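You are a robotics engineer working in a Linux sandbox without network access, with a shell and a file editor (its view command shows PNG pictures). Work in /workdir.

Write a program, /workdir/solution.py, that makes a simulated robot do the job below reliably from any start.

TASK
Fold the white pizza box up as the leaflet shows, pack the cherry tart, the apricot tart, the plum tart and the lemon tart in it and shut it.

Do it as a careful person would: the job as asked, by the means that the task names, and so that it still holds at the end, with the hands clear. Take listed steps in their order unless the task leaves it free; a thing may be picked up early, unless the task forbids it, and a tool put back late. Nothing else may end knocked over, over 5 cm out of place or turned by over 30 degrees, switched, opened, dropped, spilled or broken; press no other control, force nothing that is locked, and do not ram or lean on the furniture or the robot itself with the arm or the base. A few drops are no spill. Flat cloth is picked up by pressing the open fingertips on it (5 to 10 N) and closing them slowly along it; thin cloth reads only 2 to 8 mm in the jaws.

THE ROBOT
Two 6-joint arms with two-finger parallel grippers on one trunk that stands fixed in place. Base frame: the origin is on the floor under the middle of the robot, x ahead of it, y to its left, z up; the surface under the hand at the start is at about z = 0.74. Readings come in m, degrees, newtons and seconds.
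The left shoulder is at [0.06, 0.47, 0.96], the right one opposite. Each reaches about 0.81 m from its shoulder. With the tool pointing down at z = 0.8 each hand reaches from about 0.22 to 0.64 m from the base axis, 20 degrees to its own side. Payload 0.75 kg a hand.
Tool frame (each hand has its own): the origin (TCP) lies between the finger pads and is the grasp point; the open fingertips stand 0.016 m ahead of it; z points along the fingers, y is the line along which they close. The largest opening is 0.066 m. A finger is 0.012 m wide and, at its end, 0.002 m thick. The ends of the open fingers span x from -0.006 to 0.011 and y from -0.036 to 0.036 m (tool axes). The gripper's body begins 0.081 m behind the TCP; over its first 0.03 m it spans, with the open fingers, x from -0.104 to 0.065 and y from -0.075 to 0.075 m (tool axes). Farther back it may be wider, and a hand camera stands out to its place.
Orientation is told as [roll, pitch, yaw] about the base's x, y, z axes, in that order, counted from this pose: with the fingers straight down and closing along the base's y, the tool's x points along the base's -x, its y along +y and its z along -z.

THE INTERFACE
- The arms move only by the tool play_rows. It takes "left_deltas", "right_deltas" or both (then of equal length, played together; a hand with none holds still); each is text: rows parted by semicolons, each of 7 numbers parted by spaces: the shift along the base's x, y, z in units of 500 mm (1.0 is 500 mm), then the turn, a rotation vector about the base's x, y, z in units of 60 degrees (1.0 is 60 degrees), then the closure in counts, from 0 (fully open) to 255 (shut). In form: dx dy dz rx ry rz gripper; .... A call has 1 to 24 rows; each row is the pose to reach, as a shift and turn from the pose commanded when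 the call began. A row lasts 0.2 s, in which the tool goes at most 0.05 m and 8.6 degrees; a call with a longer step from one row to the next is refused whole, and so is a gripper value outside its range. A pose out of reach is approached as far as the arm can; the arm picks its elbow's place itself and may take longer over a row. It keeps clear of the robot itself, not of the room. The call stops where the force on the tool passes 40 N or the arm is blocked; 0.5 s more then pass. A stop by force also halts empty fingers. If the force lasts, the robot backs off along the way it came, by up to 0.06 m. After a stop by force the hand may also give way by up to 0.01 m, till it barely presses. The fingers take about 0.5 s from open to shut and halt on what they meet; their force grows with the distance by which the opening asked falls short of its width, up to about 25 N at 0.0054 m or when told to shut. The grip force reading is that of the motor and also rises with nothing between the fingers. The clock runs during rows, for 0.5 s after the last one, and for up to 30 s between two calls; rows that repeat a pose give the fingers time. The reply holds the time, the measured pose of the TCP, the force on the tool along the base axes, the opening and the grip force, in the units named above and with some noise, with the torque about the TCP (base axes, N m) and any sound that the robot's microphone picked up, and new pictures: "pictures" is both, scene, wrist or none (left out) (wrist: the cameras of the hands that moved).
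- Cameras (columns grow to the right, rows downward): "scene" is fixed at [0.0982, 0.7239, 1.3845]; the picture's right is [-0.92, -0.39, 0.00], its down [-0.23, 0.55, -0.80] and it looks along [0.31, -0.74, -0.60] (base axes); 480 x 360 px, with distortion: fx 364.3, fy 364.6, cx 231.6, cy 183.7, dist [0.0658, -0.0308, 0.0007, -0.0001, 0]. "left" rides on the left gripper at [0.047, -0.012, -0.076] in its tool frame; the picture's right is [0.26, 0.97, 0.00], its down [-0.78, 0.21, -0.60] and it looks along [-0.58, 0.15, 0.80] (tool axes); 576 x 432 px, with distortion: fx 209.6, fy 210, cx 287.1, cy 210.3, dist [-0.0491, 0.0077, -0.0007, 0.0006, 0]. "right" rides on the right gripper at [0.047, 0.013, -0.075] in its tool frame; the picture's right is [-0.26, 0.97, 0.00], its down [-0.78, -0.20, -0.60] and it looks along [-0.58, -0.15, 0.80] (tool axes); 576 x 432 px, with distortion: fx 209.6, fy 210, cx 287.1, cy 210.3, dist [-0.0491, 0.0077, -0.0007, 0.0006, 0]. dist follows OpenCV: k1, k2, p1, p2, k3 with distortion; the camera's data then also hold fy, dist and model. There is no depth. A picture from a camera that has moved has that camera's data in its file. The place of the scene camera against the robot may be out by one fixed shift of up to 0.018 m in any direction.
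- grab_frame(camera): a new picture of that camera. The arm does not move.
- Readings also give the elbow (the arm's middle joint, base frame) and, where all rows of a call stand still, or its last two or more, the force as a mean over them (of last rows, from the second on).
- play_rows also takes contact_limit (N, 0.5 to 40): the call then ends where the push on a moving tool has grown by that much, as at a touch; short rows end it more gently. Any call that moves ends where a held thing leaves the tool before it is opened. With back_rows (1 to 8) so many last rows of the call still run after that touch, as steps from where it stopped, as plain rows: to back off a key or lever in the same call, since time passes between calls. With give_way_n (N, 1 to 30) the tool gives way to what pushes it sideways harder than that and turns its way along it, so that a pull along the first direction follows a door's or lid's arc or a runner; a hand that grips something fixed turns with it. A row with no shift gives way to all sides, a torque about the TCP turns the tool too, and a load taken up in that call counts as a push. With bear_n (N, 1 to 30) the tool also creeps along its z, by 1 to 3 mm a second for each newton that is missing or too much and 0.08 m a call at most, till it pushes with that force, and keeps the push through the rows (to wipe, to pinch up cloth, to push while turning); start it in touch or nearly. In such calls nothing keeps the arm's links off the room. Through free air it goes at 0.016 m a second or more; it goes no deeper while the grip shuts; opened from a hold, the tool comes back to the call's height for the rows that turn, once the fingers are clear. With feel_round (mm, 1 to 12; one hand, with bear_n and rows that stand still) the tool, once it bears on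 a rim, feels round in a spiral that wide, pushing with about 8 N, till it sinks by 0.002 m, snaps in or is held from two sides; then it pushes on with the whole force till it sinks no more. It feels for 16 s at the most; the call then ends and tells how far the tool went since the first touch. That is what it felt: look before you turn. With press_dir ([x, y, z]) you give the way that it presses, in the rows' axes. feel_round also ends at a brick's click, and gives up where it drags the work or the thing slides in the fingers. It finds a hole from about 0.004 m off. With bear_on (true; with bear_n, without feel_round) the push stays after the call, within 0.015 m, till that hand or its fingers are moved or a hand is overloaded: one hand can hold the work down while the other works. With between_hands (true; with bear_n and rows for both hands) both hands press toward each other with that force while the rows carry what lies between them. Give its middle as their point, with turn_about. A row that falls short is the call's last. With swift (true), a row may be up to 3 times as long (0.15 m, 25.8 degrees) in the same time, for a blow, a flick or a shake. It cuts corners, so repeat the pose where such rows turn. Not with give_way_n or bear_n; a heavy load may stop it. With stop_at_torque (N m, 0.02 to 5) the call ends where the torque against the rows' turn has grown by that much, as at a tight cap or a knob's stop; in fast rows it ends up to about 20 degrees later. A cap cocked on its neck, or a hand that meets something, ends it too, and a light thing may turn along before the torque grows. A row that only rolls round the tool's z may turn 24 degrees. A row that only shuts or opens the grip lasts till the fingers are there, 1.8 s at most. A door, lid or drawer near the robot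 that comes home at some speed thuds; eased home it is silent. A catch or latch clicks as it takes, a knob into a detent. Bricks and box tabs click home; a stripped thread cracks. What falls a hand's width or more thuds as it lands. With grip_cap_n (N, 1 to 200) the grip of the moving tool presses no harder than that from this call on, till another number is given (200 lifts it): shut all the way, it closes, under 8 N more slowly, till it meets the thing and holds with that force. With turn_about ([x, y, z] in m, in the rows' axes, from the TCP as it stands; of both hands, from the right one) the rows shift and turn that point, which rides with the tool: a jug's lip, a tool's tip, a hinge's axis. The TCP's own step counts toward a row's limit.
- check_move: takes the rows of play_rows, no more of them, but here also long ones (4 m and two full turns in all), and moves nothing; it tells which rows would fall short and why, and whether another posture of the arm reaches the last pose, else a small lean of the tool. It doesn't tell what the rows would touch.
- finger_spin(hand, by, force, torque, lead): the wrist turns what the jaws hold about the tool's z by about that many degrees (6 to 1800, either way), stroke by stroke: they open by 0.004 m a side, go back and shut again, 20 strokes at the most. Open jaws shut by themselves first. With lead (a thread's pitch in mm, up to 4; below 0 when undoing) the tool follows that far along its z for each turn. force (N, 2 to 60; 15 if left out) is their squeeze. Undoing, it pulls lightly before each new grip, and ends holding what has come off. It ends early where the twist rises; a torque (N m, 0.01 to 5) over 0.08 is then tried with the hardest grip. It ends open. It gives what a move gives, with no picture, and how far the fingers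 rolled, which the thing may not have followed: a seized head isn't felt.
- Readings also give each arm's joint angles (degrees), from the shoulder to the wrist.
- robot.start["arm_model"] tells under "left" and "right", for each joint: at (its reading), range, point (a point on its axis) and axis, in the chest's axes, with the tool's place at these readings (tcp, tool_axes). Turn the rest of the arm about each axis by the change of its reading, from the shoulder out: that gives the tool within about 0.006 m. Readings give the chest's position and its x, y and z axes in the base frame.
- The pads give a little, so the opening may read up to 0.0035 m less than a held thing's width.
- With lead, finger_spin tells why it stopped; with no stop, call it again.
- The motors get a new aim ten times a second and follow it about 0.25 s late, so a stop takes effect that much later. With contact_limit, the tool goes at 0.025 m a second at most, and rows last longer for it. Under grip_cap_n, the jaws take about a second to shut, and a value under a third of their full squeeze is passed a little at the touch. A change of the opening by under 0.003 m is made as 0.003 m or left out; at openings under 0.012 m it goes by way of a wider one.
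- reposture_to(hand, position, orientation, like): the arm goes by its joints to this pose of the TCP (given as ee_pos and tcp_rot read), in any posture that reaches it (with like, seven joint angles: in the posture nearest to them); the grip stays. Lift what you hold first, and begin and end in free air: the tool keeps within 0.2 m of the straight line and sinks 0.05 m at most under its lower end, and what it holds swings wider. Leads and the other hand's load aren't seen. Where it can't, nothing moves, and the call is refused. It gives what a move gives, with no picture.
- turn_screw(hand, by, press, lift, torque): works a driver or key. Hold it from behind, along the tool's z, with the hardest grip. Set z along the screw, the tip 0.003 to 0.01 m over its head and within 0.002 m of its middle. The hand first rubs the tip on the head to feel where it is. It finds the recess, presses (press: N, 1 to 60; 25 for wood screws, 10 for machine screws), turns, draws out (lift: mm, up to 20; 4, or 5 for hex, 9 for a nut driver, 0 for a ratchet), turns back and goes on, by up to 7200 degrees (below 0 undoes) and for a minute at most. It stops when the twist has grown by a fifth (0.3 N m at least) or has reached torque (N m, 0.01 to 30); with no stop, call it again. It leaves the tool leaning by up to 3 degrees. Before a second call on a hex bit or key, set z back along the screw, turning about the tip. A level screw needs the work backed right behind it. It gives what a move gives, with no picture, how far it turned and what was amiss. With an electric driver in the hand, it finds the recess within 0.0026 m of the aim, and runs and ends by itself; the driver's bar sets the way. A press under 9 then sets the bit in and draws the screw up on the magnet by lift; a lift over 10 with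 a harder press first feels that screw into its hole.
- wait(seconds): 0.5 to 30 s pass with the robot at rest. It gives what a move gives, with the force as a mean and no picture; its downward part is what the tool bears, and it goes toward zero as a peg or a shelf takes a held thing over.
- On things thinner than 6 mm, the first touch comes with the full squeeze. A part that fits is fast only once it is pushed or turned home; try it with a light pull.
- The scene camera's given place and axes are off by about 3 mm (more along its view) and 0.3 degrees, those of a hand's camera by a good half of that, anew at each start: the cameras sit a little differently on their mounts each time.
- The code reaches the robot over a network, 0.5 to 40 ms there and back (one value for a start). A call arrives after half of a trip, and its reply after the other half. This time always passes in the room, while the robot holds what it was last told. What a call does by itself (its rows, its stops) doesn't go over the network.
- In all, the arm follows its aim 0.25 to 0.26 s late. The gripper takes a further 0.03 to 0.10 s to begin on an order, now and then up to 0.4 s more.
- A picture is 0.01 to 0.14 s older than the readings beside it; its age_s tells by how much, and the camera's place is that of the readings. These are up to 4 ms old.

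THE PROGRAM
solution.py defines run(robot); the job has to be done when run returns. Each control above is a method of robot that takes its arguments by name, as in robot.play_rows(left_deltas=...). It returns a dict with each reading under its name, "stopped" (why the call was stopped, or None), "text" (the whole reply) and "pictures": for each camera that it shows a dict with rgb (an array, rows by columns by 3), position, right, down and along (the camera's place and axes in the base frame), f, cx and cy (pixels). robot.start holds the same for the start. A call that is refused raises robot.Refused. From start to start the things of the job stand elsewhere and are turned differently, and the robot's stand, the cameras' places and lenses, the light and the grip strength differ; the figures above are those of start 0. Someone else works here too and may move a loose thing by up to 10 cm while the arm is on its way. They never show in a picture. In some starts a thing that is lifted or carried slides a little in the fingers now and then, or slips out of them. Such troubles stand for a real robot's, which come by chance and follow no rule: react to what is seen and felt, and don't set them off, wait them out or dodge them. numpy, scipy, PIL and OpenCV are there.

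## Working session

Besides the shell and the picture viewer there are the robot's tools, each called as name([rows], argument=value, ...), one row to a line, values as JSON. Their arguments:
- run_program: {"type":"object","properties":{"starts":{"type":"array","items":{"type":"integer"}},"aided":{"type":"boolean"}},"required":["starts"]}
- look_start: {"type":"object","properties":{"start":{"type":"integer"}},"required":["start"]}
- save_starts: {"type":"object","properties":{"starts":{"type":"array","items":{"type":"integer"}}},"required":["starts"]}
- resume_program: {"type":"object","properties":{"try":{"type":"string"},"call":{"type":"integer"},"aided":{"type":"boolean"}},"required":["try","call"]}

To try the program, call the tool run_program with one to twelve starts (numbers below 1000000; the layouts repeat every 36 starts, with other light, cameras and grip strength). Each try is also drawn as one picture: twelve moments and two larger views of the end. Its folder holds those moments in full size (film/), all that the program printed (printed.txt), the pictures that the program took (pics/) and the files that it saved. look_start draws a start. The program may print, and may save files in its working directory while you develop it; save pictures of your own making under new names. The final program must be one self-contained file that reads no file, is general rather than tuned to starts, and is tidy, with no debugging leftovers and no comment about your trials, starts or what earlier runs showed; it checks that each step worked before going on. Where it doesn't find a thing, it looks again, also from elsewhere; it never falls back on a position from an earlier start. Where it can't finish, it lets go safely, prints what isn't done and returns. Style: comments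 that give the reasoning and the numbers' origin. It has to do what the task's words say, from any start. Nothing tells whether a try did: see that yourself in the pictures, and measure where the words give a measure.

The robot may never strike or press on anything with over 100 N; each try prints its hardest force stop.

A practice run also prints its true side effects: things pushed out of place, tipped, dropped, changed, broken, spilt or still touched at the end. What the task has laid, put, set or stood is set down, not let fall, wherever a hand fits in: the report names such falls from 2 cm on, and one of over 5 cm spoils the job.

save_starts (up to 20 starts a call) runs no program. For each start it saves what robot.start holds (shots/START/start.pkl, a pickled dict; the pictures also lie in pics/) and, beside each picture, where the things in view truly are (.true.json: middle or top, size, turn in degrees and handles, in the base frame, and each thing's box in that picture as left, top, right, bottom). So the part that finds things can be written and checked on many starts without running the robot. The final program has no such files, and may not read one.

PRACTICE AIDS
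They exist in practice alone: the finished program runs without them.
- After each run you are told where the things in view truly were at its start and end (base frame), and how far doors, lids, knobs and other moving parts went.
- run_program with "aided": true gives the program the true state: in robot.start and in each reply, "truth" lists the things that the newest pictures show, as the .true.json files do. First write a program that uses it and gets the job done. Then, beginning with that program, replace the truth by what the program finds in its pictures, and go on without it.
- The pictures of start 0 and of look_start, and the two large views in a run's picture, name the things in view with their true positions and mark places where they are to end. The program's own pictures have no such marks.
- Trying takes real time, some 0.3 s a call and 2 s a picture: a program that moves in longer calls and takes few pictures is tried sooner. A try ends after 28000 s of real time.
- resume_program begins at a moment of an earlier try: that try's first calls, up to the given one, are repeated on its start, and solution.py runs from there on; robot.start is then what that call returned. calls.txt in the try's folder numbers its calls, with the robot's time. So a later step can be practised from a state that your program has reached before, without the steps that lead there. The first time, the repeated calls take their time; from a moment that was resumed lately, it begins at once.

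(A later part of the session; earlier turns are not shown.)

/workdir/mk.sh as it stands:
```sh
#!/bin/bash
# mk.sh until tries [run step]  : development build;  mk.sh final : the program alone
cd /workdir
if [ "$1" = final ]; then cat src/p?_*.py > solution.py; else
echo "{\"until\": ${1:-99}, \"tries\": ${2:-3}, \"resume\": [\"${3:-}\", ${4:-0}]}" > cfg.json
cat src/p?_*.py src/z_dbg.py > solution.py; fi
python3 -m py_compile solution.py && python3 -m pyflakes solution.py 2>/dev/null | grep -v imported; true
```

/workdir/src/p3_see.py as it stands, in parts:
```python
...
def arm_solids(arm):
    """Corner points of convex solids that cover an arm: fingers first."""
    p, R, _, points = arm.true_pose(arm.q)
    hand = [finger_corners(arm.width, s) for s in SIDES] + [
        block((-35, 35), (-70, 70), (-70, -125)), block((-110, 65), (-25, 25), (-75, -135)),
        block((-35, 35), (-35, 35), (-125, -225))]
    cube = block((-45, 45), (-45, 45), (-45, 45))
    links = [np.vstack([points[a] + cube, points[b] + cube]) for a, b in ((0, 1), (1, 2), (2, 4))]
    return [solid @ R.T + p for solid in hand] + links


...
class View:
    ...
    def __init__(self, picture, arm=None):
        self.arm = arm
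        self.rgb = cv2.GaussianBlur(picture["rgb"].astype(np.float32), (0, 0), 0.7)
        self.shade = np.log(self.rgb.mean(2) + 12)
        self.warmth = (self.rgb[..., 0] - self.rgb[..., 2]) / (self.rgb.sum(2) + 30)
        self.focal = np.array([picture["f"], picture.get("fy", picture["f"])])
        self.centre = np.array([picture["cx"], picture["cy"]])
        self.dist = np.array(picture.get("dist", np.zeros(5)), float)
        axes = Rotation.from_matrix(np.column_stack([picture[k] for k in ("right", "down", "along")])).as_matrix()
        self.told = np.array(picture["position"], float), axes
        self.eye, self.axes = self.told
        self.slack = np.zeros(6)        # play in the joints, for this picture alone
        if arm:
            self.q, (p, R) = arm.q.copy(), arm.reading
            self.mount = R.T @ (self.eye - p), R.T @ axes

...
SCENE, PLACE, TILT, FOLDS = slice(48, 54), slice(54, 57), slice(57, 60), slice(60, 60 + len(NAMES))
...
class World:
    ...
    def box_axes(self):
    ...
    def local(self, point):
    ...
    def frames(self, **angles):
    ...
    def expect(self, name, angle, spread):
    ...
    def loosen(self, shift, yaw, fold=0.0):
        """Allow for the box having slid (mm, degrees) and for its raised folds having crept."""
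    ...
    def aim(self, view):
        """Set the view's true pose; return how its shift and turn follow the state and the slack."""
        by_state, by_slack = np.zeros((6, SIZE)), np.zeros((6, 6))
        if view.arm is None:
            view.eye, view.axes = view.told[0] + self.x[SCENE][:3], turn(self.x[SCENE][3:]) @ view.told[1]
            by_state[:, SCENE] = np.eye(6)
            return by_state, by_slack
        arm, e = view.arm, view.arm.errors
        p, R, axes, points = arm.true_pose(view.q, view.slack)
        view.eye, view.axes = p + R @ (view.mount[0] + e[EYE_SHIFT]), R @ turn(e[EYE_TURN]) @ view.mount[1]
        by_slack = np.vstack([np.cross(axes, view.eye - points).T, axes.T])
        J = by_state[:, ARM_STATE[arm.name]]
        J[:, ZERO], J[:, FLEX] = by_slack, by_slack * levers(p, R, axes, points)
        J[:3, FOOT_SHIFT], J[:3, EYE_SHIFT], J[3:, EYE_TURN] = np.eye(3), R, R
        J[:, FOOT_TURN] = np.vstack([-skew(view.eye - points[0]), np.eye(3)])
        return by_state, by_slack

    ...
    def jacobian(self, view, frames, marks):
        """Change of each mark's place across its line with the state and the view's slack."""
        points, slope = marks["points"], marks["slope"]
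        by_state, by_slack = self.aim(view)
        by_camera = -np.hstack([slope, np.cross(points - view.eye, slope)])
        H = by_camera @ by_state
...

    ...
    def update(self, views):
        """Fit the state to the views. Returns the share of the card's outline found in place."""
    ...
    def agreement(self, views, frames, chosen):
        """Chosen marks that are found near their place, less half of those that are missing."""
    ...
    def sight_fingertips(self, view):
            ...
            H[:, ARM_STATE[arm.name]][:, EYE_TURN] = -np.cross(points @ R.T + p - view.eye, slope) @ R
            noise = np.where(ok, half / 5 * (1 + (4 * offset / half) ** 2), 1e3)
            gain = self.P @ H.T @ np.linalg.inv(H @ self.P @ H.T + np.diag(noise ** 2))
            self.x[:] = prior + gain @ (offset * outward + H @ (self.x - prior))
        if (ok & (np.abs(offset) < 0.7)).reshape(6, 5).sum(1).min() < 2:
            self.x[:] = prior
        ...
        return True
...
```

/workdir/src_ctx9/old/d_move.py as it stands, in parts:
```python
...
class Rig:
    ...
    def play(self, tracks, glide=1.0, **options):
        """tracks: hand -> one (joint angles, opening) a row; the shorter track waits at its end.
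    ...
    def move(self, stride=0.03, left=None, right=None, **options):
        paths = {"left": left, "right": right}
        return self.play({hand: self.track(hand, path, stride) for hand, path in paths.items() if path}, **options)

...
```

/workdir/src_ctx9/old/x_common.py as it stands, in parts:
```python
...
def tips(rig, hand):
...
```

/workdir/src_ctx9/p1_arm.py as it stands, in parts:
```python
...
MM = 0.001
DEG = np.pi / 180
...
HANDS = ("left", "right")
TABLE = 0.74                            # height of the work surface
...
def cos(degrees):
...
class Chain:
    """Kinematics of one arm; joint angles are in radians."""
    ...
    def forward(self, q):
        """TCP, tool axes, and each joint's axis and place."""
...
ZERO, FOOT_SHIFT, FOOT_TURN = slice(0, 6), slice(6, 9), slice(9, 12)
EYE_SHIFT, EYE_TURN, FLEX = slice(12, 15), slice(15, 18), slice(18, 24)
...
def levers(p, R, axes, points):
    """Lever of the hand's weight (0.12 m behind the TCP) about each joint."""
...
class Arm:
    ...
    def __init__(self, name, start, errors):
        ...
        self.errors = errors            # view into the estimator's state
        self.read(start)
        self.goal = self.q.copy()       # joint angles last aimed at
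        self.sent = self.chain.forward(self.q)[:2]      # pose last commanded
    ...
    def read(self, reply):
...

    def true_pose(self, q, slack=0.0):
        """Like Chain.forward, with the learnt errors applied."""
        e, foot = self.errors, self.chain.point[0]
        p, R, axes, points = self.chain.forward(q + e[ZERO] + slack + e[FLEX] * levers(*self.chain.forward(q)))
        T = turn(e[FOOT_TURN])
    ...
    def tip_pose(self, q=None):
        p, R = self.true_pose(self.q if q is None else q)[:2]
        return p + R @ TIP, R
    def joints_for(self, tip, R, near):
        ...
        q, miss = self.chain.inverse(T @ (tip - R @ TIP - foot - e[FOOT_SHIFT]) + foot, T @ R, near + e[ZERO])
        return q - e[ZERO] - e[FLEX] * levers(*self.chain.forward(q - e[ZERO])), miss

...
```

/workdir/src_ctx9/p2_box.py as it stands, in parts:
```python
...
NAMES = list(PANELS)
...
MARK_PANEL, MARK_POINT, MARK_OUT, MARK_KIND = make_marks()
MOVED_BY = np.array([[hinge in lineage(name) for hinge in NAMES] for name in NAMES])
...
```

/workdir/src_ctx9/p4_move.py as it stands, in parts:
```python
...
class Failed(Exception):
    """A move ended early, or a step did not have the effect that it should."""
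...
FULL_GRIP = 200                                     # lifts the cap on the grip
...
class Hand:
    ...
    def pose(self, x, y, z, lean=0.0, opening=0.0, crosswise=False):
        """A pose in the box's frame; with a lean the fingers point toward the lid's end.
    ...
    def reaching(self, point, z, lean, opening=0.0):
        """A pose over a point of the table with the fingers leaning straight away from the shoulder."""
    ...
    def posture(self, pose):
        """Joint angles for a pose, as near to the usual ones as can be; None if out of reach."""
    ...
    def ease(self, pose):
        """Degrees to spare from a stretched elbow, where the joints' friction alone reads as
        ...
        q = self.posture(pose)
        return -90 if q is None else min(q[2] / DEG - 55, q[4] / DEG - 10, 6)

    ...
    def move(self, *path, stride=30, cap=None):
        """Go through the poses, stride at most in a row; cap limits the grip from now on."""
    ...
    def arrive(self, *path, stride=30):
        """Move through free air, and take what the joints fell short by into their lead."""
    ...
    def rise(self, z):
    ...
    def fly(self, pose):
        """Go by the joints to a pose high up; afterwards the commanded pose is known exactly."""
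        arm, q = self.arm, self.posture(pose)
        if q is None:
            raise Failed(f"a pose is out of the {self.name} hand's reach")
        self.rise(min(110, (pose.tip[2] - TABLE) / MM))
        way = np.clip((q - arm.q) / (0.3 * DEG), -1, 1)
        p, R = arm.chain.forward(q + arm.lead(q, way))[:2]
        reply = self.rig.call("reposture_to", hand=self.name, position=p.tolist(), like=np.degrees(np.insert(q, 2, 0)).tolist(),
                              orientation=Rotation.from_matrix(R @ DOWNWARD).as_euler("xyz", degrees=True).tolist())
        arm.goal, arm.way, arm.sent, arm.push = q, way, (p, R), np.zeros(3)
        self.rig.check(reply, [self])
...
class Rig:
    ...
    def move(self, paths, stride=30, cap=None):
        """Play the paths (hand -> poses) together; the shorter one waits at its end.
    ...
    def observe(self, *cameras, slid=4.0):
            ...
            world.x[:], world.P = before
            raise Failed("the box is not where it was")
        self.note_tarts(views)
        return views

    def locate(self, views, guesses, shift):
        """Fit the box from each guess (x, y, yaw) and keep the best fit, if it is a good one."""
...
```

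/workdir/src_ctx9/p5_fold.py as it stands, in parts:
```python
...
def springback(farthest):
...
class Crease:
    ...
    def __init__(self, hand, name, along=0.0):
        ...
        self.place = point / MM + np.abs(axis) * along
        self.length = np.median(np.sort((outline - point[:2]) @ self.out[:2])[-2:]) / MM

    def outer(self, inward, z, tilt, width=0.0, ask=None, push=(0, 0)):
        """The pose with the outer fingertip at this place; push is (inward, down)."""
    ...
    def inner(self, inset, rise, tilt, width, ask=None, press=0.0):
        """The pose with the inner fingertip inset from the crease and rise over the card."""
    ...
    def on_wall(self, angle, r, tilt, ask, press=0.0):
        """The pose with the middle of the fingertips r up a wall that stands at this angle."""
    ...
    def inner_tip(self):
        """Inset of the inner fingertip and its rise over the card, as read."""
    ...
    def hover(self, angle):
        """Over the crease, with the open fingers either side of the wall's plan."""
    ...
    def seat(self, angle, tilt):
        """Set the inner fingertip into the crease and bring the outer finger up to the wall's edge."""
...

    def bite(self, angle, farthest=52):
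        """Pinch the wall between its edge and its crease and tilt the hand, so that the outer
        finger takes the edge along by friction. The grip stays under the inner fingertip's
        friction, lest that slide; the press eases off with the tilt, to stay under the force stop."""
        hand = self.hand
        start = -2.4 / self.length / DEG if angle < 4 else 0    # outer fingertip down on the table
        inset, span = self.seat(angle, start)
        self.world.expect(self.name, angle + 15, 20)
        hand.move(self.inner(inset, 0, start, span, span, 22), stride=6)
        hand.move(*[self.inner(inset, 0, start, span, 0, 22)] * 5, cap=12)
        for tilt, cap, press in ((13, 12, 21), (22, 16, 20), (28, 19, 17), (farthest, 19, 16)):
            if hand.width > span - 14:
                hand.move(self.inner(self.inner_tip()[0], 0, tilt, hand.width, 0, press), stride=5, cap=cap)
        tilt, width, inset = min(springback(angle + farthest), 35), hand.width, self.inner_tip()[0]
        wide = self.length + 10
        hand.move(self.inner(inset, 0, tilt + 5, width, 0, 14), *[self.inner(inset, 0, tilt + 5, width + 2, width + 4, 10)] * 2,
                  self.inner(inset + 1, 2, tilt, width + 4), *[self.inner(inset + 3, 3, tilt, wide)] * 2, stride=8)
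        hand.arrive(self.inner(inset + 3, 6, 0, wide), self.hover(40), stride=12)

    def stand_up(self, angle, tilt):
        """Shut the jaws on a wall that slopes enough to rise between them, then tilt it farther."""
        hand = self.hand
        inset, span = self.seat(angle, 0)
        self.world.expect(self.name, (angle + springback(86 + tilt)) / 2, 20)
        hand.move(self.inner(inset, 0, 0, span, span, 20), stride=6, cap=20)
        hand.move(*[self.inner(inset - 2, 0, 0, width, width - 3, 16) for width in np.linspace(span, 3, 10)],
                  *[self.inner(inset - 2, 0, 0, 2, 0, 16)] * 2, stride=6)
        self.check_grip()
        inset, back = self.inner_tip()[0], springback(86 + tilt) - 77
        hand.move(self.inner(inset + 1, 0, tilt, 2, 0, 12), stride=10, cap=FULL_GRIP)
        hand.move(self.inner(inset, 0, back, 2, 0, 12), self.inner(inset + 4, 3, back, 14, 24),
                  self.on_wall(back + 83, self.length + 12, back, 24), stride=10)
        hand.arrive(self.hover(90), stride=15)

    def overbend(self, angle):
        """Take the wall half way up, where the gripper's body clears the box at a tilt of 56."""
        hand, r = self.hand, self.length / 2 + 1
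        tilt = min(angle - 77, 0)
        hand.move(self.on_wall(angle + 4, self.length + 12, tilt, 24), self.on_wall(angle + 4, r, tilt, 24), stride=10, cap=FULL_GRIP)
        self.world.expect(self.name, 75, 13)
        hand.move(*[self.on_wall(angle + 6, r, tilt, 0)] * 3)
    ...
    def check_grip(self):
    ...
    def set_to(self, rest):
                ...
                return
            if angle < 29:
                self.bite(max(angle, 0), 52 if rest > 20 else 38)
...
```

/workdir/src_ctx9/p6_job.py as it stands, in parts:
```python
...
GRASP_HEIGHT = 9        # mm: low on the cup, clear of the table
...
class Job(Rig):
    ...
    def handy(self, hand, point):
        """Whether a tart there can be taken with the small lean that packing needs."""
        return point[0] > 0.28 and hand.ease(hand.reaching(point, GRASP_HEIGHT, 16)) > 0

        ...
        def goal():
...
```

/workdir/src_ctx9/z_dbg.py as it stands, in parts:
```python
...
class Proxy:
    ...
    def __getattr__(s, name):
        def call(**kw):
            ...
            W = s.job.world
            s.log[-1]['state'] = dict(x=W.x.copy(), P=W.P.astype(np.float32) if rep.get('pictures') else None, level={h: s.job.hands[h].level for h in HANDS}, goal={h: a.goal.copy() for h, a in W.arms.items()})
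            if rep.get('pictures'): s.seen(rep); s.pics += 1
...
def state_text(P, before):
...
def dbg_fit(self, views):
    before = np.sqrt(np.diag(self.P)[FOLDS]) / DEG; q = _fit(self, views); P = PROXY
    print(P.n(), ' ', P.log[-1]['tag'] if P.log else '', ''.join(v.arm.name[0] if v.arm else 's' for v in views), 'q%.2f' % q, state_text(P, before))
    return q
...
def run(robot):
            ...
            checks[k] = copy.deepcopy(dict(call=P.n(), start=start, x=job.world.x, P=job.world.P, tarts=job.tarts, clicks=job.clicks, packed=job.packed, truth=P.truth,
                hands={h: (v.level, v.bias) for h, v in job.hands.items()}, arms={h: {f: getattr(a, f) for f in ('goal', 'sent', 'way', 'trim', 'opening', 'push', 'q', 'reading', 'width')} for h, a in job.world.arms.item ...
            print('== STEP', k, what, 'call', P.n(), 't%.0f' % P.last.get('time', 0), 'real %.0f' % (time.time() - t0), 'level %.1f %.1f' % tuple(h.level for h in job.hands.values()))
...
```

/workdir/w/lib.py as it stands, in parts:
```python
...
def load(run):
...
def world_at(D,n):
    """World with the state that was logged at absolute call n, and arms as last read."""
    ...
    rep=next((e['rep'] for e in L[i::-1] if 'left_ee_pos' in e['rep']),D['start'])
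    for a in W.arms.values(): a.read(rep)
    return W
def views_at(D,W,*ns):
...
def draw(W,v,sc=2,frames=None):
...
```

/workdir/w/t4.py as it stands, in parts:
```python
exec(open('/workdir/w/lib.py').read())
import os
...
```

```bash
cd /workdir && python3 - <<'E'
s=open('src/p3_see.py').read()
s=s.replace("noise = np.where(ok, half / 5 * (1 + (4 * offset / half) ** 2), 1e3)","noise = np.where(ok, 0.4 + 0.6 * np.abs(offset) / np.sqrt(half), 1e3)")
s=s.replace("if (ok & (np.abs(offset) < 0.7)).reshape(6, 5).sum(1).min() < 2:","if np.sum(ok & (np.abs(offset) < 0.7)) < 24:")
open('src/p3_see.py','w').write(s)
E
python3 w/t4.py
cat > w/t6.py <<'E'
exec(open('/workdir/w/lib.py').read())
D=load('089'); ims=[]
for n,true in ((74,0),(93,0),(112,22.8)):
    W=world_at(D,n); v=views_at(D,W,n); W.loosen(4,4/3,1); W.expect('side+',15,20); print(W.update(v))
    k=NAMES.index('side+'); ch=MOVED_BY[MARK_PANEL,k]
    print(np.array([W.agreement(v,W.frames(**{'side+':a}),ch) for a in range(-2,50,2)]).round(1))
    ims.append(draw(W,v[0],1,W.frames(**{'side+':true})))
cv2.imwrite('w/a.png',np.hstack(ims))
E
python3 w/t6.py
```

```text
left [ 1.7   2.51 -3.52 -0.08 -0.04 -0.07] [0.27 0.36 0.22]
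right [ 2.56  2.13  0.9  -0.04  0.05 -0.12] [1.8 1.8 1.8]
31 [-0.04  0.68 -0.46 -0.01 -0.03  0.01] [1.41 1.43 1.98 0.07 0.04 0.1 ]
33 [ 0.51 -0.13  0.4  -0.02 -0.01 -0.02] [1.41 1.25 1.44 0.05 0.04 0.11]
[('0', 'left'), ('8', 'right'), ('22', 'left'), ('25', 'left'), ('27', 'right'), ('29', 'left'), ('29', 'right'), ('33', 'left')]
True right [ 1.27  1.05 -2.92 -0.07  0.03 -0.01]
True left [ 1.19  1.74 -3.57 -0.05 -0.06 -0.07]
0.6248896910011397
[ 26.2  23.7  20.1  17.1  14.3  13.3  12.1  11.3   8.9   9.2  10.4  11.9  15.6  19.5  22.8  25.2  31.5  33.4  33.4  27.3  22.7  19.8  13.7  -6.   -8.7 -11.7]
0.6890067831399932
[ 48.9  48.   46.4  45.4  44.5  42.8  42.8  41.   37.   36.2  35.7  35.4  35.3  35.   34.5  33.9  33.7  33.9  32.2  26.   23.   14.4  -0.   -7.7  -8.1 -10.8]
0.7408223567765834
[ 29.6  26.3  24.9  23.3  20.9  19.6  19.1  19.3  21.1  24.4  25.5  26.9  29.5  31.8  35.2  39.2  40.4  40.3  39.5  35.2  31.5  26.4  17.4  -5.7  -7.2 -10.1]
```

View /workdir/w/a.png

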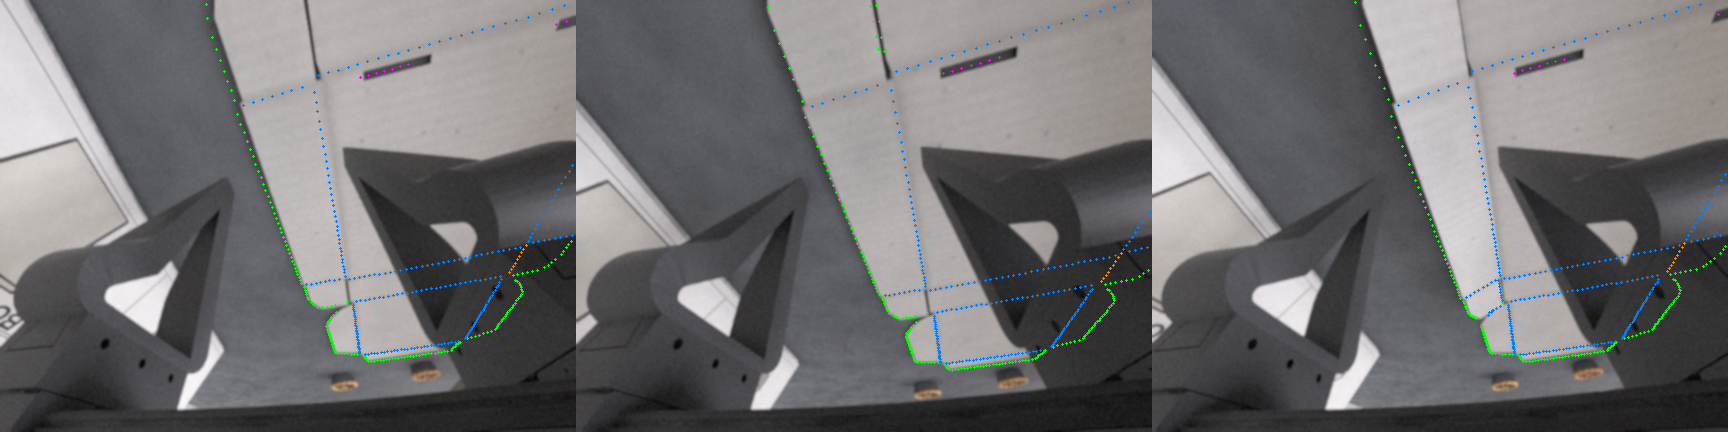

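```bash
cd /workdir && cat > w/tips.py <<'E'
exec(open('/workdir/w/lib.py').read())
# tips.py RUN hand a-b ... : fingertips in the box frame as believed
D=load(sys.argv[1]); hs=[h for h in HANDS if h[0] in sys.argv[2]]
for a in sys.argv[3:]:
    lo,_,hi=a.partition('-')
    for n in range(int(lo),int(hi or lo)+1):
        if n-D['base']>len(D['log']): break
        e=D['log'][n-D['base']-1]
        if 'left_ee_pos' not in e['rep']: continue
        W=world_at(D,n); txt=''
        for h in hs:
            if len(hs)>1 and h+'_deltas' not in e['args'] and e['args'].get('hand')!=h: continue
            arm=W.arms[h]; p,R=arm.tip_pose(); B=W.box_axes(); g=arm.tip_pose(e['state']['goal'][h])[0]
            f=lambda v:'(%6.1f %6.1f %5.1f)'%tuple(v)
            txt+=' %s %s %s w%.1f z%s F%s miss%s L%.1f'%(h[0],f(W.local(p-R[:,1]*arm.width/2)),f(W.local(p+R[:,1]*arm.width/2)),arm.width/MM,np.round(np.degrees(np.arcsin((B.T@R[:,2])[:2]))).astype(int),np.round(B.T@e['rep'][h+'_wrist_force']).astype(int),np.round(B.T@(p-g)/MM,1),e['state']['level'][h])
        print(n,e['tag'].split('/')[-1],txt,(e['rep'].get('stopped') or '')[:30])
E
python3 w/tips.py 089 r 65-71 94-98 102-109; grep -n "def first_bite" -B22 -A28 src/old/x_common.py | cut -c1-200
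```

```text
65 approach  r ( 149.5  -61.1  25.8) (  89.4  -61.1  25.6) w60.1 z[0 0] F[14 12 -1] miss[ 1.9 -1.1 -2.1] L0.0 
67 seat  r ( 141.6  -60.9   2.1) (  82.2  -60.7   5.3) w59.5 z[-3  0] F[-27 -21   7] miss[-1.  -0.8  2.2] L0.0 
68 seat  r ( 136.8  -60.8   2.1) (  87.0  -60.8   4.6) w49.9 z[-3  0] F[-11  -9   2] miss[-1.1 -0.8 -0.7] L2.5 
69 bite  r ( 136.2  -61.0   1.8) (  86.3  -60.9   4.5) w49.9 z[-3  0] F[-19 -15  19] miss[-0.7 -1.  -1. ] L2.5 
70 bite  r ( 134.6  -61.4   1.7) (  92.9  -61.6   3.8) w41.8 z[-3  0] F[-9 -8 18] miss[ 1.8 -1.5 -1.3] L2.5 
71 bite  r ( 116.9  -59.5   8.7) (  97.8  -59.5   4.7) w19.5 z[12  0] F[ 1  4 21] miss[-5.9  0.5 -3.3] L2.5 
94 seat  r ( 142.4  -62.3   3.6) (  81.9  -62.2   3.9) w60.5 z[0 0] F[2 2 9] miss[-0.6 -2.3 -0.3] L1.3 
95 seat  r ( 137.9  -61.1   4.1) (  88.0  -61.1   4.2) w49.9 z[0 0] F[-17 -18   6] miss[ 0.1 -1.1  0.3] L1.1 
96 bite  r ( 138.3  -60.8   3.2) (  88.4  -60.9   3.5) w49.9 z[0 0] F[ 7  4 25] miss[ 0.5 -0.9 -0.5] L1.1 
97 bite  r ( 138.0  -60.9   3.3) (  88.4  -60.8   3.6) w49.6 z[0 0] F[-2 -4 23] miss[ 0.4 -0.9 -0.4] L1.1 
98 bite  r ( 112.8  -59.1   8.9) (  92.1  -59.2   4.7) w21.1 z[12  0] F[-5  1 22] miss[-10.1   0.9  -2.7] L1.1 
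102 seat  r ( 143.5  -60.6   1.5) (  83.1  -60.6   4.5) w60.5 z[-3  0] F[-7 -8  5] miss[ 0.3 -0.6  0.4] L1.1 
103 seat  r ( 137.4  -61.2   1.7) (  87.5  -61.4   4.4) w49.9 z[-3  0] F[-17 -17   4] miss[-0.5 -1.3 -0.2] L1.7 
104 bite  r ( 137.6  -61.2   1.2) (  88.1  -61.2   3.9) w49.6 z[-3  0] F[ 4  5 21] miss[ 0.4 -1.2 -0.7] L1.7 
105 bite  r ( 136.7  -61.1   1.4) (  93.3  -61.2   3.6) w43.4 z[-3  0] F[-4 -5 17] miss[ 2.5 -1.1 -0.7] L1.7 
106 bite  r ( 134.9  -60.1  14.9) (  92.5  -60.2   5.3) w43.4 z[13  0] F[-4 -7 19] miss[-0.7 -0.1  0.7] L1.7 
107 bite  r ( 132.1  -58.9  22.5) (  91.9  -58.9   6.2) w43.4 z[22  0] F[ 5  6 21] miss[-0.6  1.1  1.7] L1.7 
108 bite  r ( 129.7  -58.3  27.1) (  91.3  -58.4   6.8) w43.4 z[28  1] F[ 1  3 17] miss[-0.6  1.6  2.2] L1.7 
109 bite  r ( 114.6  -56.5  41.7) (  88.5  -56.4   8.1) w42.5 z[52  1] F[-7 -5 21] miss[-3.1  3.6  3.3] L1.7 
31-    """tip at flat-blank point (x,y) of a panel, tool z along flat direction zdir, closing along the panel normal"""
32-    R, t = W.frames(**angles)[name]
33-    return R @ np.array([x, y, 0]) * MM + t, frame(R @ np.r_[zdir, 0], R[:, 2] * ysign)
34-def force(rig, hand):
35-    rep = next(e['rep'] for e in rig.robot.log[::-1] if hand + '_wrist_force' in e['rep']); return np.array(rep[hand + '_wrist_force'])
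36-def tips(rig, hand):
37-    a = rig.arms[hand]; p, R = a.tip_pose(); return [rig.world.local(p + s * R[:, 1] * a.width / 2) for s in SIDES]
38-OFFSET = np.array([-1.6, 7.5]) * MM
39-def sync(rig, *cams, tag='sync'):
40-    """aided stand-in for observing: truth as the prior, then the filter"""
41-    P, W = rig.robot, rig.world
42-    pics = {c: P.grab_frame(camera=c)['pictures'][c] for c in cams}
43-    b = P.truth['white pizza box']; W.x[PLACE][:2] = np.array(b['centre'][:2]) + OFFSET; W.x[YAW] = b['yaw'] * DEG
44-    for n, a in true_angles(P).items(): W.expect(n, a, 0.5)
45-    W.loosen(2, 0.8)
46-    q = W.update([W.view(c, pics[c]) for c in cams])
47-    print(len(P.log), tag, 'q%.2f' % q, 'off', (W.x[PLACE][:2] - b['centre'][:2]) / MM, 'yaw%.1f' % (W.x[YAW] / DEG), true_text(P))
48-def crep(c, tag, pic=True):
49-    P = c.rig.robot
50-    print(tag, 'inset %.1f z %.1f' % c.inner_tip(), 'w%.1f' % c.width, 'g', P.log[-1]['rep'].get(c.hand + '_finger_force'), force(c.rig, c.hand), end=' | ')
51-    if pic: snap(c.rig, tag, c.hand)
52-    else: print()
53:def first_bite(c, L):
54-    t = -np.degrees(2.4 / L)
55-    c.move(c.pose(t, L + 2, L + 12, inset=3.5, rise=8), c.pose(t, L + 2, L + 12, inset=3.5), c.pose(t, L + 2, L + 12, 6, 3.5), stride=.004)
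56-    c.level = c.inner_tip()[1]
57-    c.move(c.pose(t, L + 2, L + 7, 6, 3.5), *[c.pose(t, L + 2, L + 2, 6, 3.5)] * 2)
58-    d = c.inner_tip()[0]
59-    c.move(c.pose(t, L + 2, L + 2, 22, d))
60-    c.move(*[c.pose(t, L + 2, 0, 22, d)] * 5, grip_cap_n=12); crep(c, 'pinch', False)
61-    for tilt, cap, N in ((13, 12, 21), (22, 16, 20), (28, 19, 17), (52, 19, 16)):
62-        c.move(c.pose(tilt, c.width, 0, N, c.inner_tip()[0]), stride=.005, grip_cap_n=cap); crep(c, f'a{tilt}', tilt > 50)
63-        if c.width < L - 10: raise Failed('slipped')
64-def rebite(c, L, rest, cap):
65-    d = c.inner_tip()[0]
66-    v = c.width
67-    c.move(c.pose(rest + 5, v, 0, 14, d), *[c.pose(rest + 5, v + 2, v + 4, 10, d)] * 2, c.pose(rest, v + 4, v + 4, 0, d + 1, 2), stride=.008)
68-    w = L * np.cos(rest * DEG) + 5; d += 3.5
69-    c.move(*[c.pose(rest, L + 10, L + 10, 0, d, 3)] * 2, c.pose(0, L + 10, L + 10, 0, d, 3), c.pose(0, L + 10, L + 10, 6, d), c.pose(0, w + 3, w + 3, 20, d), stride=.006, grip_cap_n=cap); crep(c, '
70-    return c.inner_tip()[0], w
71-def second_bite(c, L):
72-    d, w = rebite(c, L, 23, 14)
73-    c.move(*[c.pose(0, w, 0, 20, d)] * 4); crep(c, 'pinch', False)
74-    d = c.inner_tip()[0]
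75-    c.move(c.pose(8, c.width, 0, 16, d), c.pose(52, c.width, 0, 14, d), grip_cap_n=17); crep(c, 'b52')
76-def deep_grip(c, L):
77-    d, w = rebite(c, L, 35, 20)
78-    c.move(*[c.pose(0, v, v - 3, 16, d - 2) for v in np.linspace(w, 3, 10)], *[c.pose(0, 2, 0, 16, d - 2)] * 2); crep(c, 'deep')
79-    return c.inner_tip()[0]
80-def wall_pose(c, theta, r, tilt, ask, press=0.0):
81-    """middle of the fingertips on a wall at angle theta, r from the hinge"""
```

```bash
cd /workdir && grep -H -E "^(pinch|a13|a22|a28|a52|b52|deep)" runs/03[2-9]*/out.txt runs/06[5-9]*/out.txt runs/07*/out.txt runs/084*/out.txt 2>/dev/null | cut -c6-260 | sed 's/_start8.out.txt//' | head -40; python3 - <<'E'
import pickle
L=pickle.load(open('/workdir/runs/089_start8/log.pkl','rb'))['log']
for n in (69,70,71,97,98,105,106,107,108,109): print(n,L[n-1]['rep']['right_finger_force'],L[n-1]['rep']['time'])
print(L[69]['rep']['text'][:300]); print(L[69]['args'])
E
```

```text
032:pinch [array([138.8, -59.6,   3.2]), array([ 91.2, -59.7,   5.7])] w47.7 10.5 [-3.3 -2.4 17.3]
033:pinch [array([130.5, -59.4,   9.3]), array([ 96.1, -59.3,   9. ])] w34.4 12.6 [17.2 10.  16.3]
033:deep [array([107.7, -56.4,  29.8]), array([100.3, -56.4,  29.4])] w7.4 31.0 [14.6  6.2 32.1]
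034:pinch inset 0.6 z 5.6 w42.2 g 11.9 [-13.8  -8.9  18.9] | 
034:b52 inset 3.2 z 6.6 w39.7 g 15.5 [-4.5  2.3 22.4] | 6 b52 box(410.0 -125.0 741.0 y-2.0 t0.0) side+=76.0
034:deep inset 1.8 z 5.8 w2.2 g 19.2 [-9.4 -8.7 17.4] | 11 deep box(410.0 -125.0 741.0 y-2.0 t0.0) front=0.6 side+=86.0
035:pinch inset 1.8 z 5.2 w48.0 g 11.2 [-2.2 -0.9 15.5] | 
035:a13 inset 2.0 z 5.4 w47.7 g 10.1 [-0.7 -1.8 19.6] | 
035:a22 inset 0.6 z 5.6 w45.6 g 14.7 [-2.  -1.9 20.9] | 
035:a52 inset 1.3 z 7.3 w44.3 g 18.5 [ 2.   0.1 21.9] | 27 a52 box(417.0 -130.0 741.0 y-2.0 t0.0) side+=79.5 ?fe+=-0.9 ?be+=-1.0 side-=54.5
035:pinch inset -0.1 z 4.8 w42.2 g 12.3 [ 1.8  3.5 24. ] | 
035:b52 inset 1.8 z 7.5 w39.7 g 15.1 [-1.9 -4.3 24.5] | 33 b52 box(416.0 -129.0 741.0 y-2.0 t0.0) side+=79.5 ?fe+=-0.9 ?be+=-1.0 side-=75.6
035:deep inset -1.1 z 5.0 w2.2 g 18.9 [ 2.1  6.6 23.8] | 38 deep box(414.0 -130.0 741.0 y-2.0 t0.0) front=0.4 side+=79.3 ?fe+=-0.9 ?be+=-1.0 side-=86.2
037:pinch inset 3.3 z 4.9 w57.3 g 11.5 [-2.7 -3.  17.4] | 
037:a13 inset 3.0 z 5.3 w56.4 g 11.9 [ 3.1  2.2 22. ] | 
037:a22 inset -3.5 z 5.5 w49.0 g 14.7 [-1.2 -3.  20.6] | 
037:a52 inset -5.8 z 7.6 w41.8 g 17.3 [ 3.6  7.4 20.8] | 35 a52 box(407.0 -60.0 742.0 y0.0 t0.0) top=1.1 inner=55.7 ?flap=0.3 side+=75.0 fe+=73.0 be+=73.3 wing+=0.3 ?side-=74.8 fe-=74.9 be-=74.9
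038:pinch inset 2.4 z 4.7 w49.9 g 11.4 [-4.6 -3.8 20.7] | 
038:a13 inset 2.9 z 5.3 w49.6 g 10.6 [-6.1 -6.1 19.5] | 
038:a22 inset 3.0 z 5.5 w49.3 g 14.5 [-6.5 -4.6 20.3] | 
038:a52 inset 0.5 z 6.8 w42.8 g 17.5 [-7.  -3.5 22.5] | 11 a52 box(407.0 -61.0 742.0 y0.0 t0.0) top=1.9 inner=53.8 ?side+=75.0 fe+=73.0 be+=73.4 wing+=0.3 ?side-=74.8 fe-=75.0 ?be-=75.2
038:pinch inset -1.7 z 4.8 w41.5 g 12.5 [ 6.7  5.5 21.5] | 
039:pinch inset 2.4 z 4.7 w49.9 g 11.6 [-7.  -3.7 22.6] | 
039:a13 inset 2.6 z 5.3 w49.3 g 12.6 [-1.7 -1.1 20.7] | 
039:a22 inset 2.6 z 5.7 w49.0 g 15.0 [-3.2  0.5 20.2] | 
039:a28 inset 2.8 z 5.9 w48.4 g 16.9 [-0.6  0.6 17.9] | 
039:a52 inset -0.1 z 7.6 w42.2 g 17.6 [-7.7 -7.3 18.2] | 12 a52 box(407.0 -61.0 742.0 y0.0 t0.0) top=3.0 inner=52.8 ?side+=75.0 fe+=73.0 be+=73.3 wing+=0.3 ?side-=74.8 fe-=74.9 ?be-=75.2
039:pinch inset -2.2 z 4.8 w41.8 g 12.3 [-1.3 -2.8 17.1] | 
039:b52 inset -1.3 z 10.0 w37.2 g 13.7 [-4.7 -2.3 19.5] | 18 b52 box(408.0 -62.0 742.0 y0.0 t0.0) top=1.5 inner=70.6 side+=75.0 fe+=73.0 ?be+=73.3 wing+=0.3 ?side-=74.8 fe-=74.9 ?be-=75.2
039:deep inset -1.3 z 5.3 w2.5 g 17.5 [ 6.   4.6 19.6] | 23 deep box(407.0 -64.0 742.0 y0.0 t0.0) top=5.4 inner=80.8 side+=75.0 fe+=73.0 ?be+=73.3 ?side-=74.8 fe-=74.9 ?be-=75.2
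065:pinch inset 3.1 z 6.0 w42.8 g 11.6 [11.4 -6.6 17.8] | 
065:a13 inset 3.1 z 6.4 w42.2 g 9.7 [ 4.7 -2.4 18.5] | 
065:a22 inset 0.5 z 6.8 w37.2 g 13.8 [ 8.8 -4.2 15.6] | 
065:a28 inset 0.4 z 6.9 w36.9 g 17.4 [-0.6 -0.1 14.3] | 
065:a52 inset 0.8 z 7.2 w36.0 g 17.0 [-0.4 -0.5 20.6] | 12 a52 box(413.0 -56.0 742.0 y0.0 t0.0) front=89.4 top=93.0 inner=86.2 ?side+=89.9 fe+=89.6 be+=72.9 wing+=54.0 side-=89.9 ?fe-=89.6 ?be-=74.6
065:pinch inset 0.2 z 6.3 w37.2 g 12.3 [-18.8  11.6  21. ] | 
065:b52 inset 0.2 z 9.8 w32.2 g 14.5 [-6.5  2.3 20.3] | 18 b52 box(412.0 -53.0 742.0 y0.0 t0.0) front=89.4 top=93.0 inner=86.2 flap=0.4 side+=89.9 fe+=89.6 be+=72.9 wing+=71.4 ?side-=89.9 ?fe-=89.6 ?be-=74.6
065:deep inset -0.6 z 5.8 w2.2 g 19.1 [-6.2  3.3 13.9] | 23 deep box(413.0 -53.0 742.0 y-1.0 t0.0) front=89.4 top=93.0 inner=86.2 flap=0.5 side+=89.9 ?fe+=89.6 be+=72.9 wing+=86.5 side-=89.9 ?fe-=89.6 ?be-=74.6
065:pinch inset 5.7 z 5.4 w45.3 g 12.5 [-1.7 -0.6 23.2] | 
065:a13 inset 5.2 z 5.8 w44.3 g 9.6 [-2.9 -0.2 19.4] | 
69 0.1 91.9
70 11.8 98.6
71 1.8 101.1
97 10.8 149.2
98 2.5 151.2
105 9.9 170.7
106 12.3 172.6
107 15.1 174.1
108 18.3 175.4
109 18.0 177.8
time: 98.6
left_ee_pos: [0.4342, 0.4247, 1.0215]
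left_tcp_rot: [-5.2, 1.3, -1.6]
left_wrist_force: [5.6, -1.2, -3.3]
left_mean force: [5.28, -0.75, -3.08]
left_moment: [-0.06, -0.12, 0.05]
left_width: 0.0
left_finger_force: 0.1
left_joint angles: [4.1, 4.4, 0.0, 92.1, 5.3, 84.6, 1.9]
left_elbow: [0.
{'grip_cap_n': 12, 'right_deltas': '-0.000000 -0.000000 -0.000000 -0.000000 0.000000 -0.000000 255; -0.000000 -0.000000 -0.000000 -0.000000 0.000000 -0.000000 255; -0.000000 -0.000000 -0.000000 -0.000000 0.000000 -0.000000 255; -0.000000 -0.000000 -0.000000 -0.000000 0.000000 -0.000000 255; -0.000000 -0.000000 -0.000000 -0.000000 0.000000 -0.000000 255; -0.000000 -0.000000 -0.000000 -0.000000 0.000000 -0.000000 255; 0.000000 0.000000 -0.000000 -0.000000 0.000000 -0.000000 255'}
```

```bash
cd /workdir
python3 - <<'E'
import re
def sub(f,a,b,n=1):
    s=open(f).read(); assert s.count(a)>=1,(f,a); open(f,'w').write(s.replace(a,b) if n==0 else s.replace(a,b,n))
f='src/p1_arm.py'
sub(f,"""        self.read(start)
        self.goal""","""        self.play = np.zeros(6)         # what the last picture showed beyond them, in this posture
        self.read(start)
        self.goal""")
sub(f,"""    def true_pose(self, q, slack=0.0):
        \"\"\"Like Chain.forward, with the learnt errors applied.\"\"\"
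        e, foot = self.errors, self.chain.point[0]
        p, R, axes, points = self.chain.forward(q + e[ZERO] + slack + e[FLEX] * levers(*self.chain.forward(q)))""",
"""    def true_pose(self, q, play):
        \"\"\"Like Chain.forward, with the learnt errors applied.\"\"\"
        e, foot = self.errors, self.chain.point[0]
        p, R, axes, points = self.chain.forward(q + e[ZERO] + play + e[FLEX] * levers(*self.chain.forward(q)))""")
sub(f,"self.true_pose(self.q if q is None else q)[:2]","self.true_pose(self.q if q is None else q, self.play)[:2]")
sub(f,"""        return q - e[ZERO] - e[FLEX] * levers(*self.chain.forward(q - e[ZERO])), miss""",
"""        q = q - e[ZERO] - self.play
        return q - e[FLEX] * levers(*self.chain.forward(q)), miss""")
f='src/p3_see.py'
sub(f,"arm.true_pose(arm.q)","arm.true_pose(arm.q, arm.play)")
s=open(f).read(); s=s.replace("view.slack","view.play").replace("self.slack","self.play").replace("by_slack","by_play").replace("and the slack","and the joints' play").replace("the view's slack","the joints' play"); open(f,'w').write(s)
f='src/p4_move.py'
sub(f,"view.slack","view.play",0)
sub(f,"""            raise Failed("the box is not where it was")
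""","""            raise Failed("the box is not where it was")
        for view in views:
            if view.arm:
                view.arm.play = view.play
""")
sub(f,"""        arm, q = self.arm, self.posture(pose)
        if q is None:
            raise Failed(f"a pose is out of the {self.name} hand's reach")
        self.rise(min(110, (pose.tip[2] - TABLE) / MM))
""","""        self.rise(min(110, (pose.tip[2] - TABLE) / MM))
        self.arm.play = np.zeros(6)
        arm, q = self.arm, self.posture(pose)
        if q is None:
            raise Failed(f"a pose is out of the {self.name} hand's reach")
""")
f='src/p5_fold.py'
s=open(f).read()
a=s.index("    def bite("); b=s.index("    def overbend(")
s=s[:a]+'''    def bite(self, angle, farthest=52):
        """Pinch a low wall between its edge and its crease and tilt the hand, so that the outer
        finger takes the edge along by friction. The grip stays under the inner fingertip's
        friction, lest that slide; the press eases off with the tilt, to stay under the force stop."""
        hand, start, reached = self.hand, -self.dip / self.length / DEG, 0
        inset, span = self.seat(0, start)
        self.world.expect(self.name, angle + 5, 8)
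        hand.move(self.inner(inset, 0, start, span, span, 22), stride=6)
        hand.move(*[self.inner(inset, 0, start, span, 0, 22)] * 2, cap=11)
        least = self.length * cos(angle) - 13
        slid = least < hand.width < least + 10
        for tilt, cap, press in ((13, 12, 21), (22, 16, 20), (28, 19, 17), (farthest, 19, 16)):
            if hand.width > least:
                hand.move(self.inner(self.inner_tip()[0], 0, tilt, hand.width, 0, press), stride=5, cap=cap)
                reached = tilt if hand.width > least else reached
        # Too deep, the outer fingertip stands on the table and the inner one, unloaded, slides;
        # too shallow, the outer one misses the edge.
        if not reached:
            self.dip = np.clip(self.dip + (-0.6 if slid else 0.6), 0.7, 3.1)
        # From above a low wall looks much the same at any angle, so that is reckoned instead.
        angle = max(angle, springback(angle + reached))
        self.world.expect(self.name, angle, 2)
        width, inset, wide = hand.width, self.inner_tip()[0], self.length + 10
        tilt = min(angle, reached, 35)
        hand.move(self.inner(inset, 0, tilt + 5, width, 0, 14), *[self.inner(inset, 0, tilt + 5, width + 2, width + 4, 10)] * 2,
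                  self.inner(inset + 1, 2, tilt, width + 4), *[self.inner(inset + 3, 3, tilt, wide)] * 2, stride=8)
        hand.arrive(self.inner(inset + 3, 6, 0, wide), self.hover(angle), stride=12)

    def stand_up(self, angle, tilt):
        """Shut the jaws on a wall that slopes enough to rise between them, then tilt it farther."""
        hand = self.hand
        inset, span = self.seat(angle, 0)
        self.world.expect(self.name, 24, 4)     # if the grip fails, the wall was too low
        hand.move(self.inner(inset, 0, 0, span, span, 20), stride=6, cap=20)
        hand.move(*[self.inner(inset - 2, 0, 0, width, width - 3, 16) for width in np.linspace(span, 3, 10)],
                  *[self.inner(inset - 2, 0, 0, 2, 0, 16)] * 2, stride=6)
        self.check_grip()
        self.world.expect(self.name, 58, 13)
        inset, back = self.inner_tip()[0], springback(86 + tilt) - 77
        hand.move(self.inner(inset + 1, 0, tilt, 2, 0, 12), stride=10, cap=FULL_GRIP)
        self.world.expect(self.name, springback(84 + tilt), 5)
        hand.move(self.inner(inset, 0, back, 2, 0, 12), self.inner(inset + 4, 3, back, 14, 24),
                  self.on_wall(back + 83, self.length + 12, back, 24), stride=10)
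        hand.arrive(self.hover(90), stride=15)

'''+s[b:]
s=s.replace("""[-2:]) / MM
""","""[-2:]) / MM
        self.dip = 1.9                  # how far the outer fingertip reaches down a flat wall's edge
""").replace("if angle < 29:","if angle < 30:")
open(f,'w').write(s)
f='src/z_dbg.py'
sub(f,"'q%.2f' % q, state_text(P, before))","'q%.2f' % q, state_text(P, before), 'play', *[np.round(v.play / DEG, 1) for v in views if v.arm and len(views) == 1])")
sub(f,"('goal', 'sent',","('play', 'goal', 'sent',")
sub(f,"goal={h: a.goal.copy() for h, a in W.arms.items()})","goal={h: a.goal.copy() for h, a in W.arms.items()}, play={h: a.play.copy() for h, a in W.arms.items()})")
sub('w/lib.py',"    for a in W.arms.values(): a.read(rep)","    for h,a in W.arms.items(): a.read(rep); a.play=st.get('play',{}).get(h,np.zeros(6))")
E
cat > w/t7.py <<'E'
exec(open('/workdir/w/lib.py').read())
D=load('089')
class R: start=D['start']
J=Job(R); h=J.hands['left']; J.world.x[PLACE][:2]=0.4,-0.05
print('rows r, cols lean', (0,4,8,10,12,14,16,20,25,30))
for r in (0.2,.24,.28,.3,.32,.36,.4,.5,.55,.6,.63,.66,.7):
    p=np.array([.06+r*.8,.47-r*.6]); 
    for z in (9,130):
        print(r,z,' '.join('%3.0f/%3.0f'%(q[2]/DEG,q[4]/DEG) if q is not None else '   -   ' for l in (0,4,8,10,12,14,16,20,25,30) for q in [h.posture(h.reaching(p,z,l))]))
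E
python3 w/t7.py
```

```text
rows r, cols lean (0, 4, 8, 10, 12, 14, 16, 20, 25, 30)
0.2 9 152/ 20 155/ 14 158/  8 159/  5 161/  2 162/ -2 164/ -5 166/-13 170/-24 173/-37
0.2 130 145/ 54 147/ 50 150/ 47 151/ 45 153/ 43 154/ 41 155/ 40 158/ 36 161/ 31 165/ 27
0.24 9 144/ 24 147/ 18 150/ 12 151/  9 153/  6 154/  3 156/ -1 159/ -8 162/-18 165/-28
0.24 130 137/ 53 140/ 49 143/ 45 144/ 43 146/ 41 147/ 39 149/ 36 152/ 32 155/ 26 159/ 20
0.28 9 135/ 28 138/ 22 142/ 16 143/ 13 145/ 10 146/  7 148/  4 151/ -3 154/-12 157/-22
0.28 130 129/ 54 132/ 49 136/ 45 137/ 43 139/ 40 140/ 38 142/ 35 145/ 30 148/ 24 152/ 17
0.3 9 131/ 30 134/ 24 137/ 19 139/ 16 140/ 12 142/  9 144/  6 146/ -1 150/-10 153/-19
0.3 130 125/ 55 128/ 50 132/ 45 133/ 43 135/ 40 136/ 38 138/ 35 141/ 30 145/ 24 149/ 17
0.32 9 126/ 32 130/ 27 133/ 21 135/ 18 136/ 15 138/ 11 139/  8 142/  2 146/ -7 149/-16
0.32 130 121/ 55 124/ 51 128/ 46 129/ 43 131/ 41 132/ 38 134/ 36 137/ 30 141/ 24 145/ 16
0.36 9 117/ 37 121/ 31 124/ 25 126/ 22 128/ 19 129/ 16 131/ 13 134/  6 138/ -2 141/-11
0.36 130 112/ 58 116/ 53 119/ 48 121/ 45 122/ 42 124/ 40 126/ 37 129/ 32 133/ 24 137/ 17
0.4 9 107/ 42 111/ 36 115/ 30 117/ 27 118/ 24 120/ 21 122/ 18 125/ 11 129/  3 133/ -6
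0.4 130 103/ 61 106/ 56 110/ 50 112/ 48 114/ 45 115/ 42 117/ 39 121/ 34 125/ 26 129/ 19
0.5 9  78/ 57  83/ 50  88/ 44  90/ 40  93/ 37  95/ 34  97/ 30 101/ 24 105/ 16 109/  7
0.5 130  73/ 73  78/ 67  83/ 60  86/ 57  88/ 54  90/ 51  92/ 48  97/ 42 102/ 34 106/ 26
0.55 9  59/ 67  65/ 59  71/ 52  74/ 49  77/ 45  79/ 42  82/ 38  86/ 31  92/ 23  96/ 14
0.55 130  52/ 82  59/ 75  66/ 68  69/ 64  71/ 61  74/ 58  77/ 54  82/ 48  88/ 39  93/ 31
0.6 9    -     38/ 73  48/ 64  52/ 59  56/ 55  60/ 51  63/ 48  69/ 40  75/ 31  81/ 22
0.6 130    -     23/ 92  39/ 80  45/ 75  49/ 71  53/ 67  57/ 63  64/ 56  71/ 46  78/ 38
0.63 9    -       -       -     31/ 70  38/ 65  43/ 60  48/ 55  56/ 47  64/ 37  71/ 28
0.63 130    -       -       -       -     24/ 83  33/ 77  40/ 71  50/ 62  59/ 52  67/ 42
0.66 9    -       -       -       -       -       -       -     37/ 56  49/ 45  58/ 34
0.66 130    -       -       -       -       -       -       -     25/ 74  43/ 60  54/ 49
0.7 9    -       -       -       -       -       -       -       -       -       -   
0.7 130    -       -       -       -       -       -       -       -       -     19/ 65
```

```bash
cd /workdir && cat > w/ed.py <<'E'
def sub(f,a,b,n=1):
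    f='/workdir/src/'+[x for x in __import__('os').listdir('/workdir/src') if x.startswith(f)][0]
    s=open(f).read(); assert s.count(a)>=1,(f,a)
    assert n==0 or s.count(a)==1,('ambiguous',f,a)
    open(f,'w').write(s.replace(a,b))
def between(f,a,b,new):
    f='/workdir/src/'+[x for x in __import__('os').listdir('/workdir/src') if x.startswith(f)][0]
    s=open(f).read(); i=s.index(a); j=s.index(b,i+1) if b else len(s); open(f,'w').write(s[:i]+new+s[j:])
E
python3 - <<'E'
exec(open('w/ed.py').read())
sub('p4',"q[4] / DEG - 10, 6)","q[4] / DEG - 8, 6)")
sub('p6',"hand.ease(hand.reaching(point, GRASP_HEIGHT, 16)) > 0","hand.ease(hand.reaching(point, GRASP_HEIGHT, 15)) > -3")
E
./mk.sh 99 3
```

```text
(no output)
```

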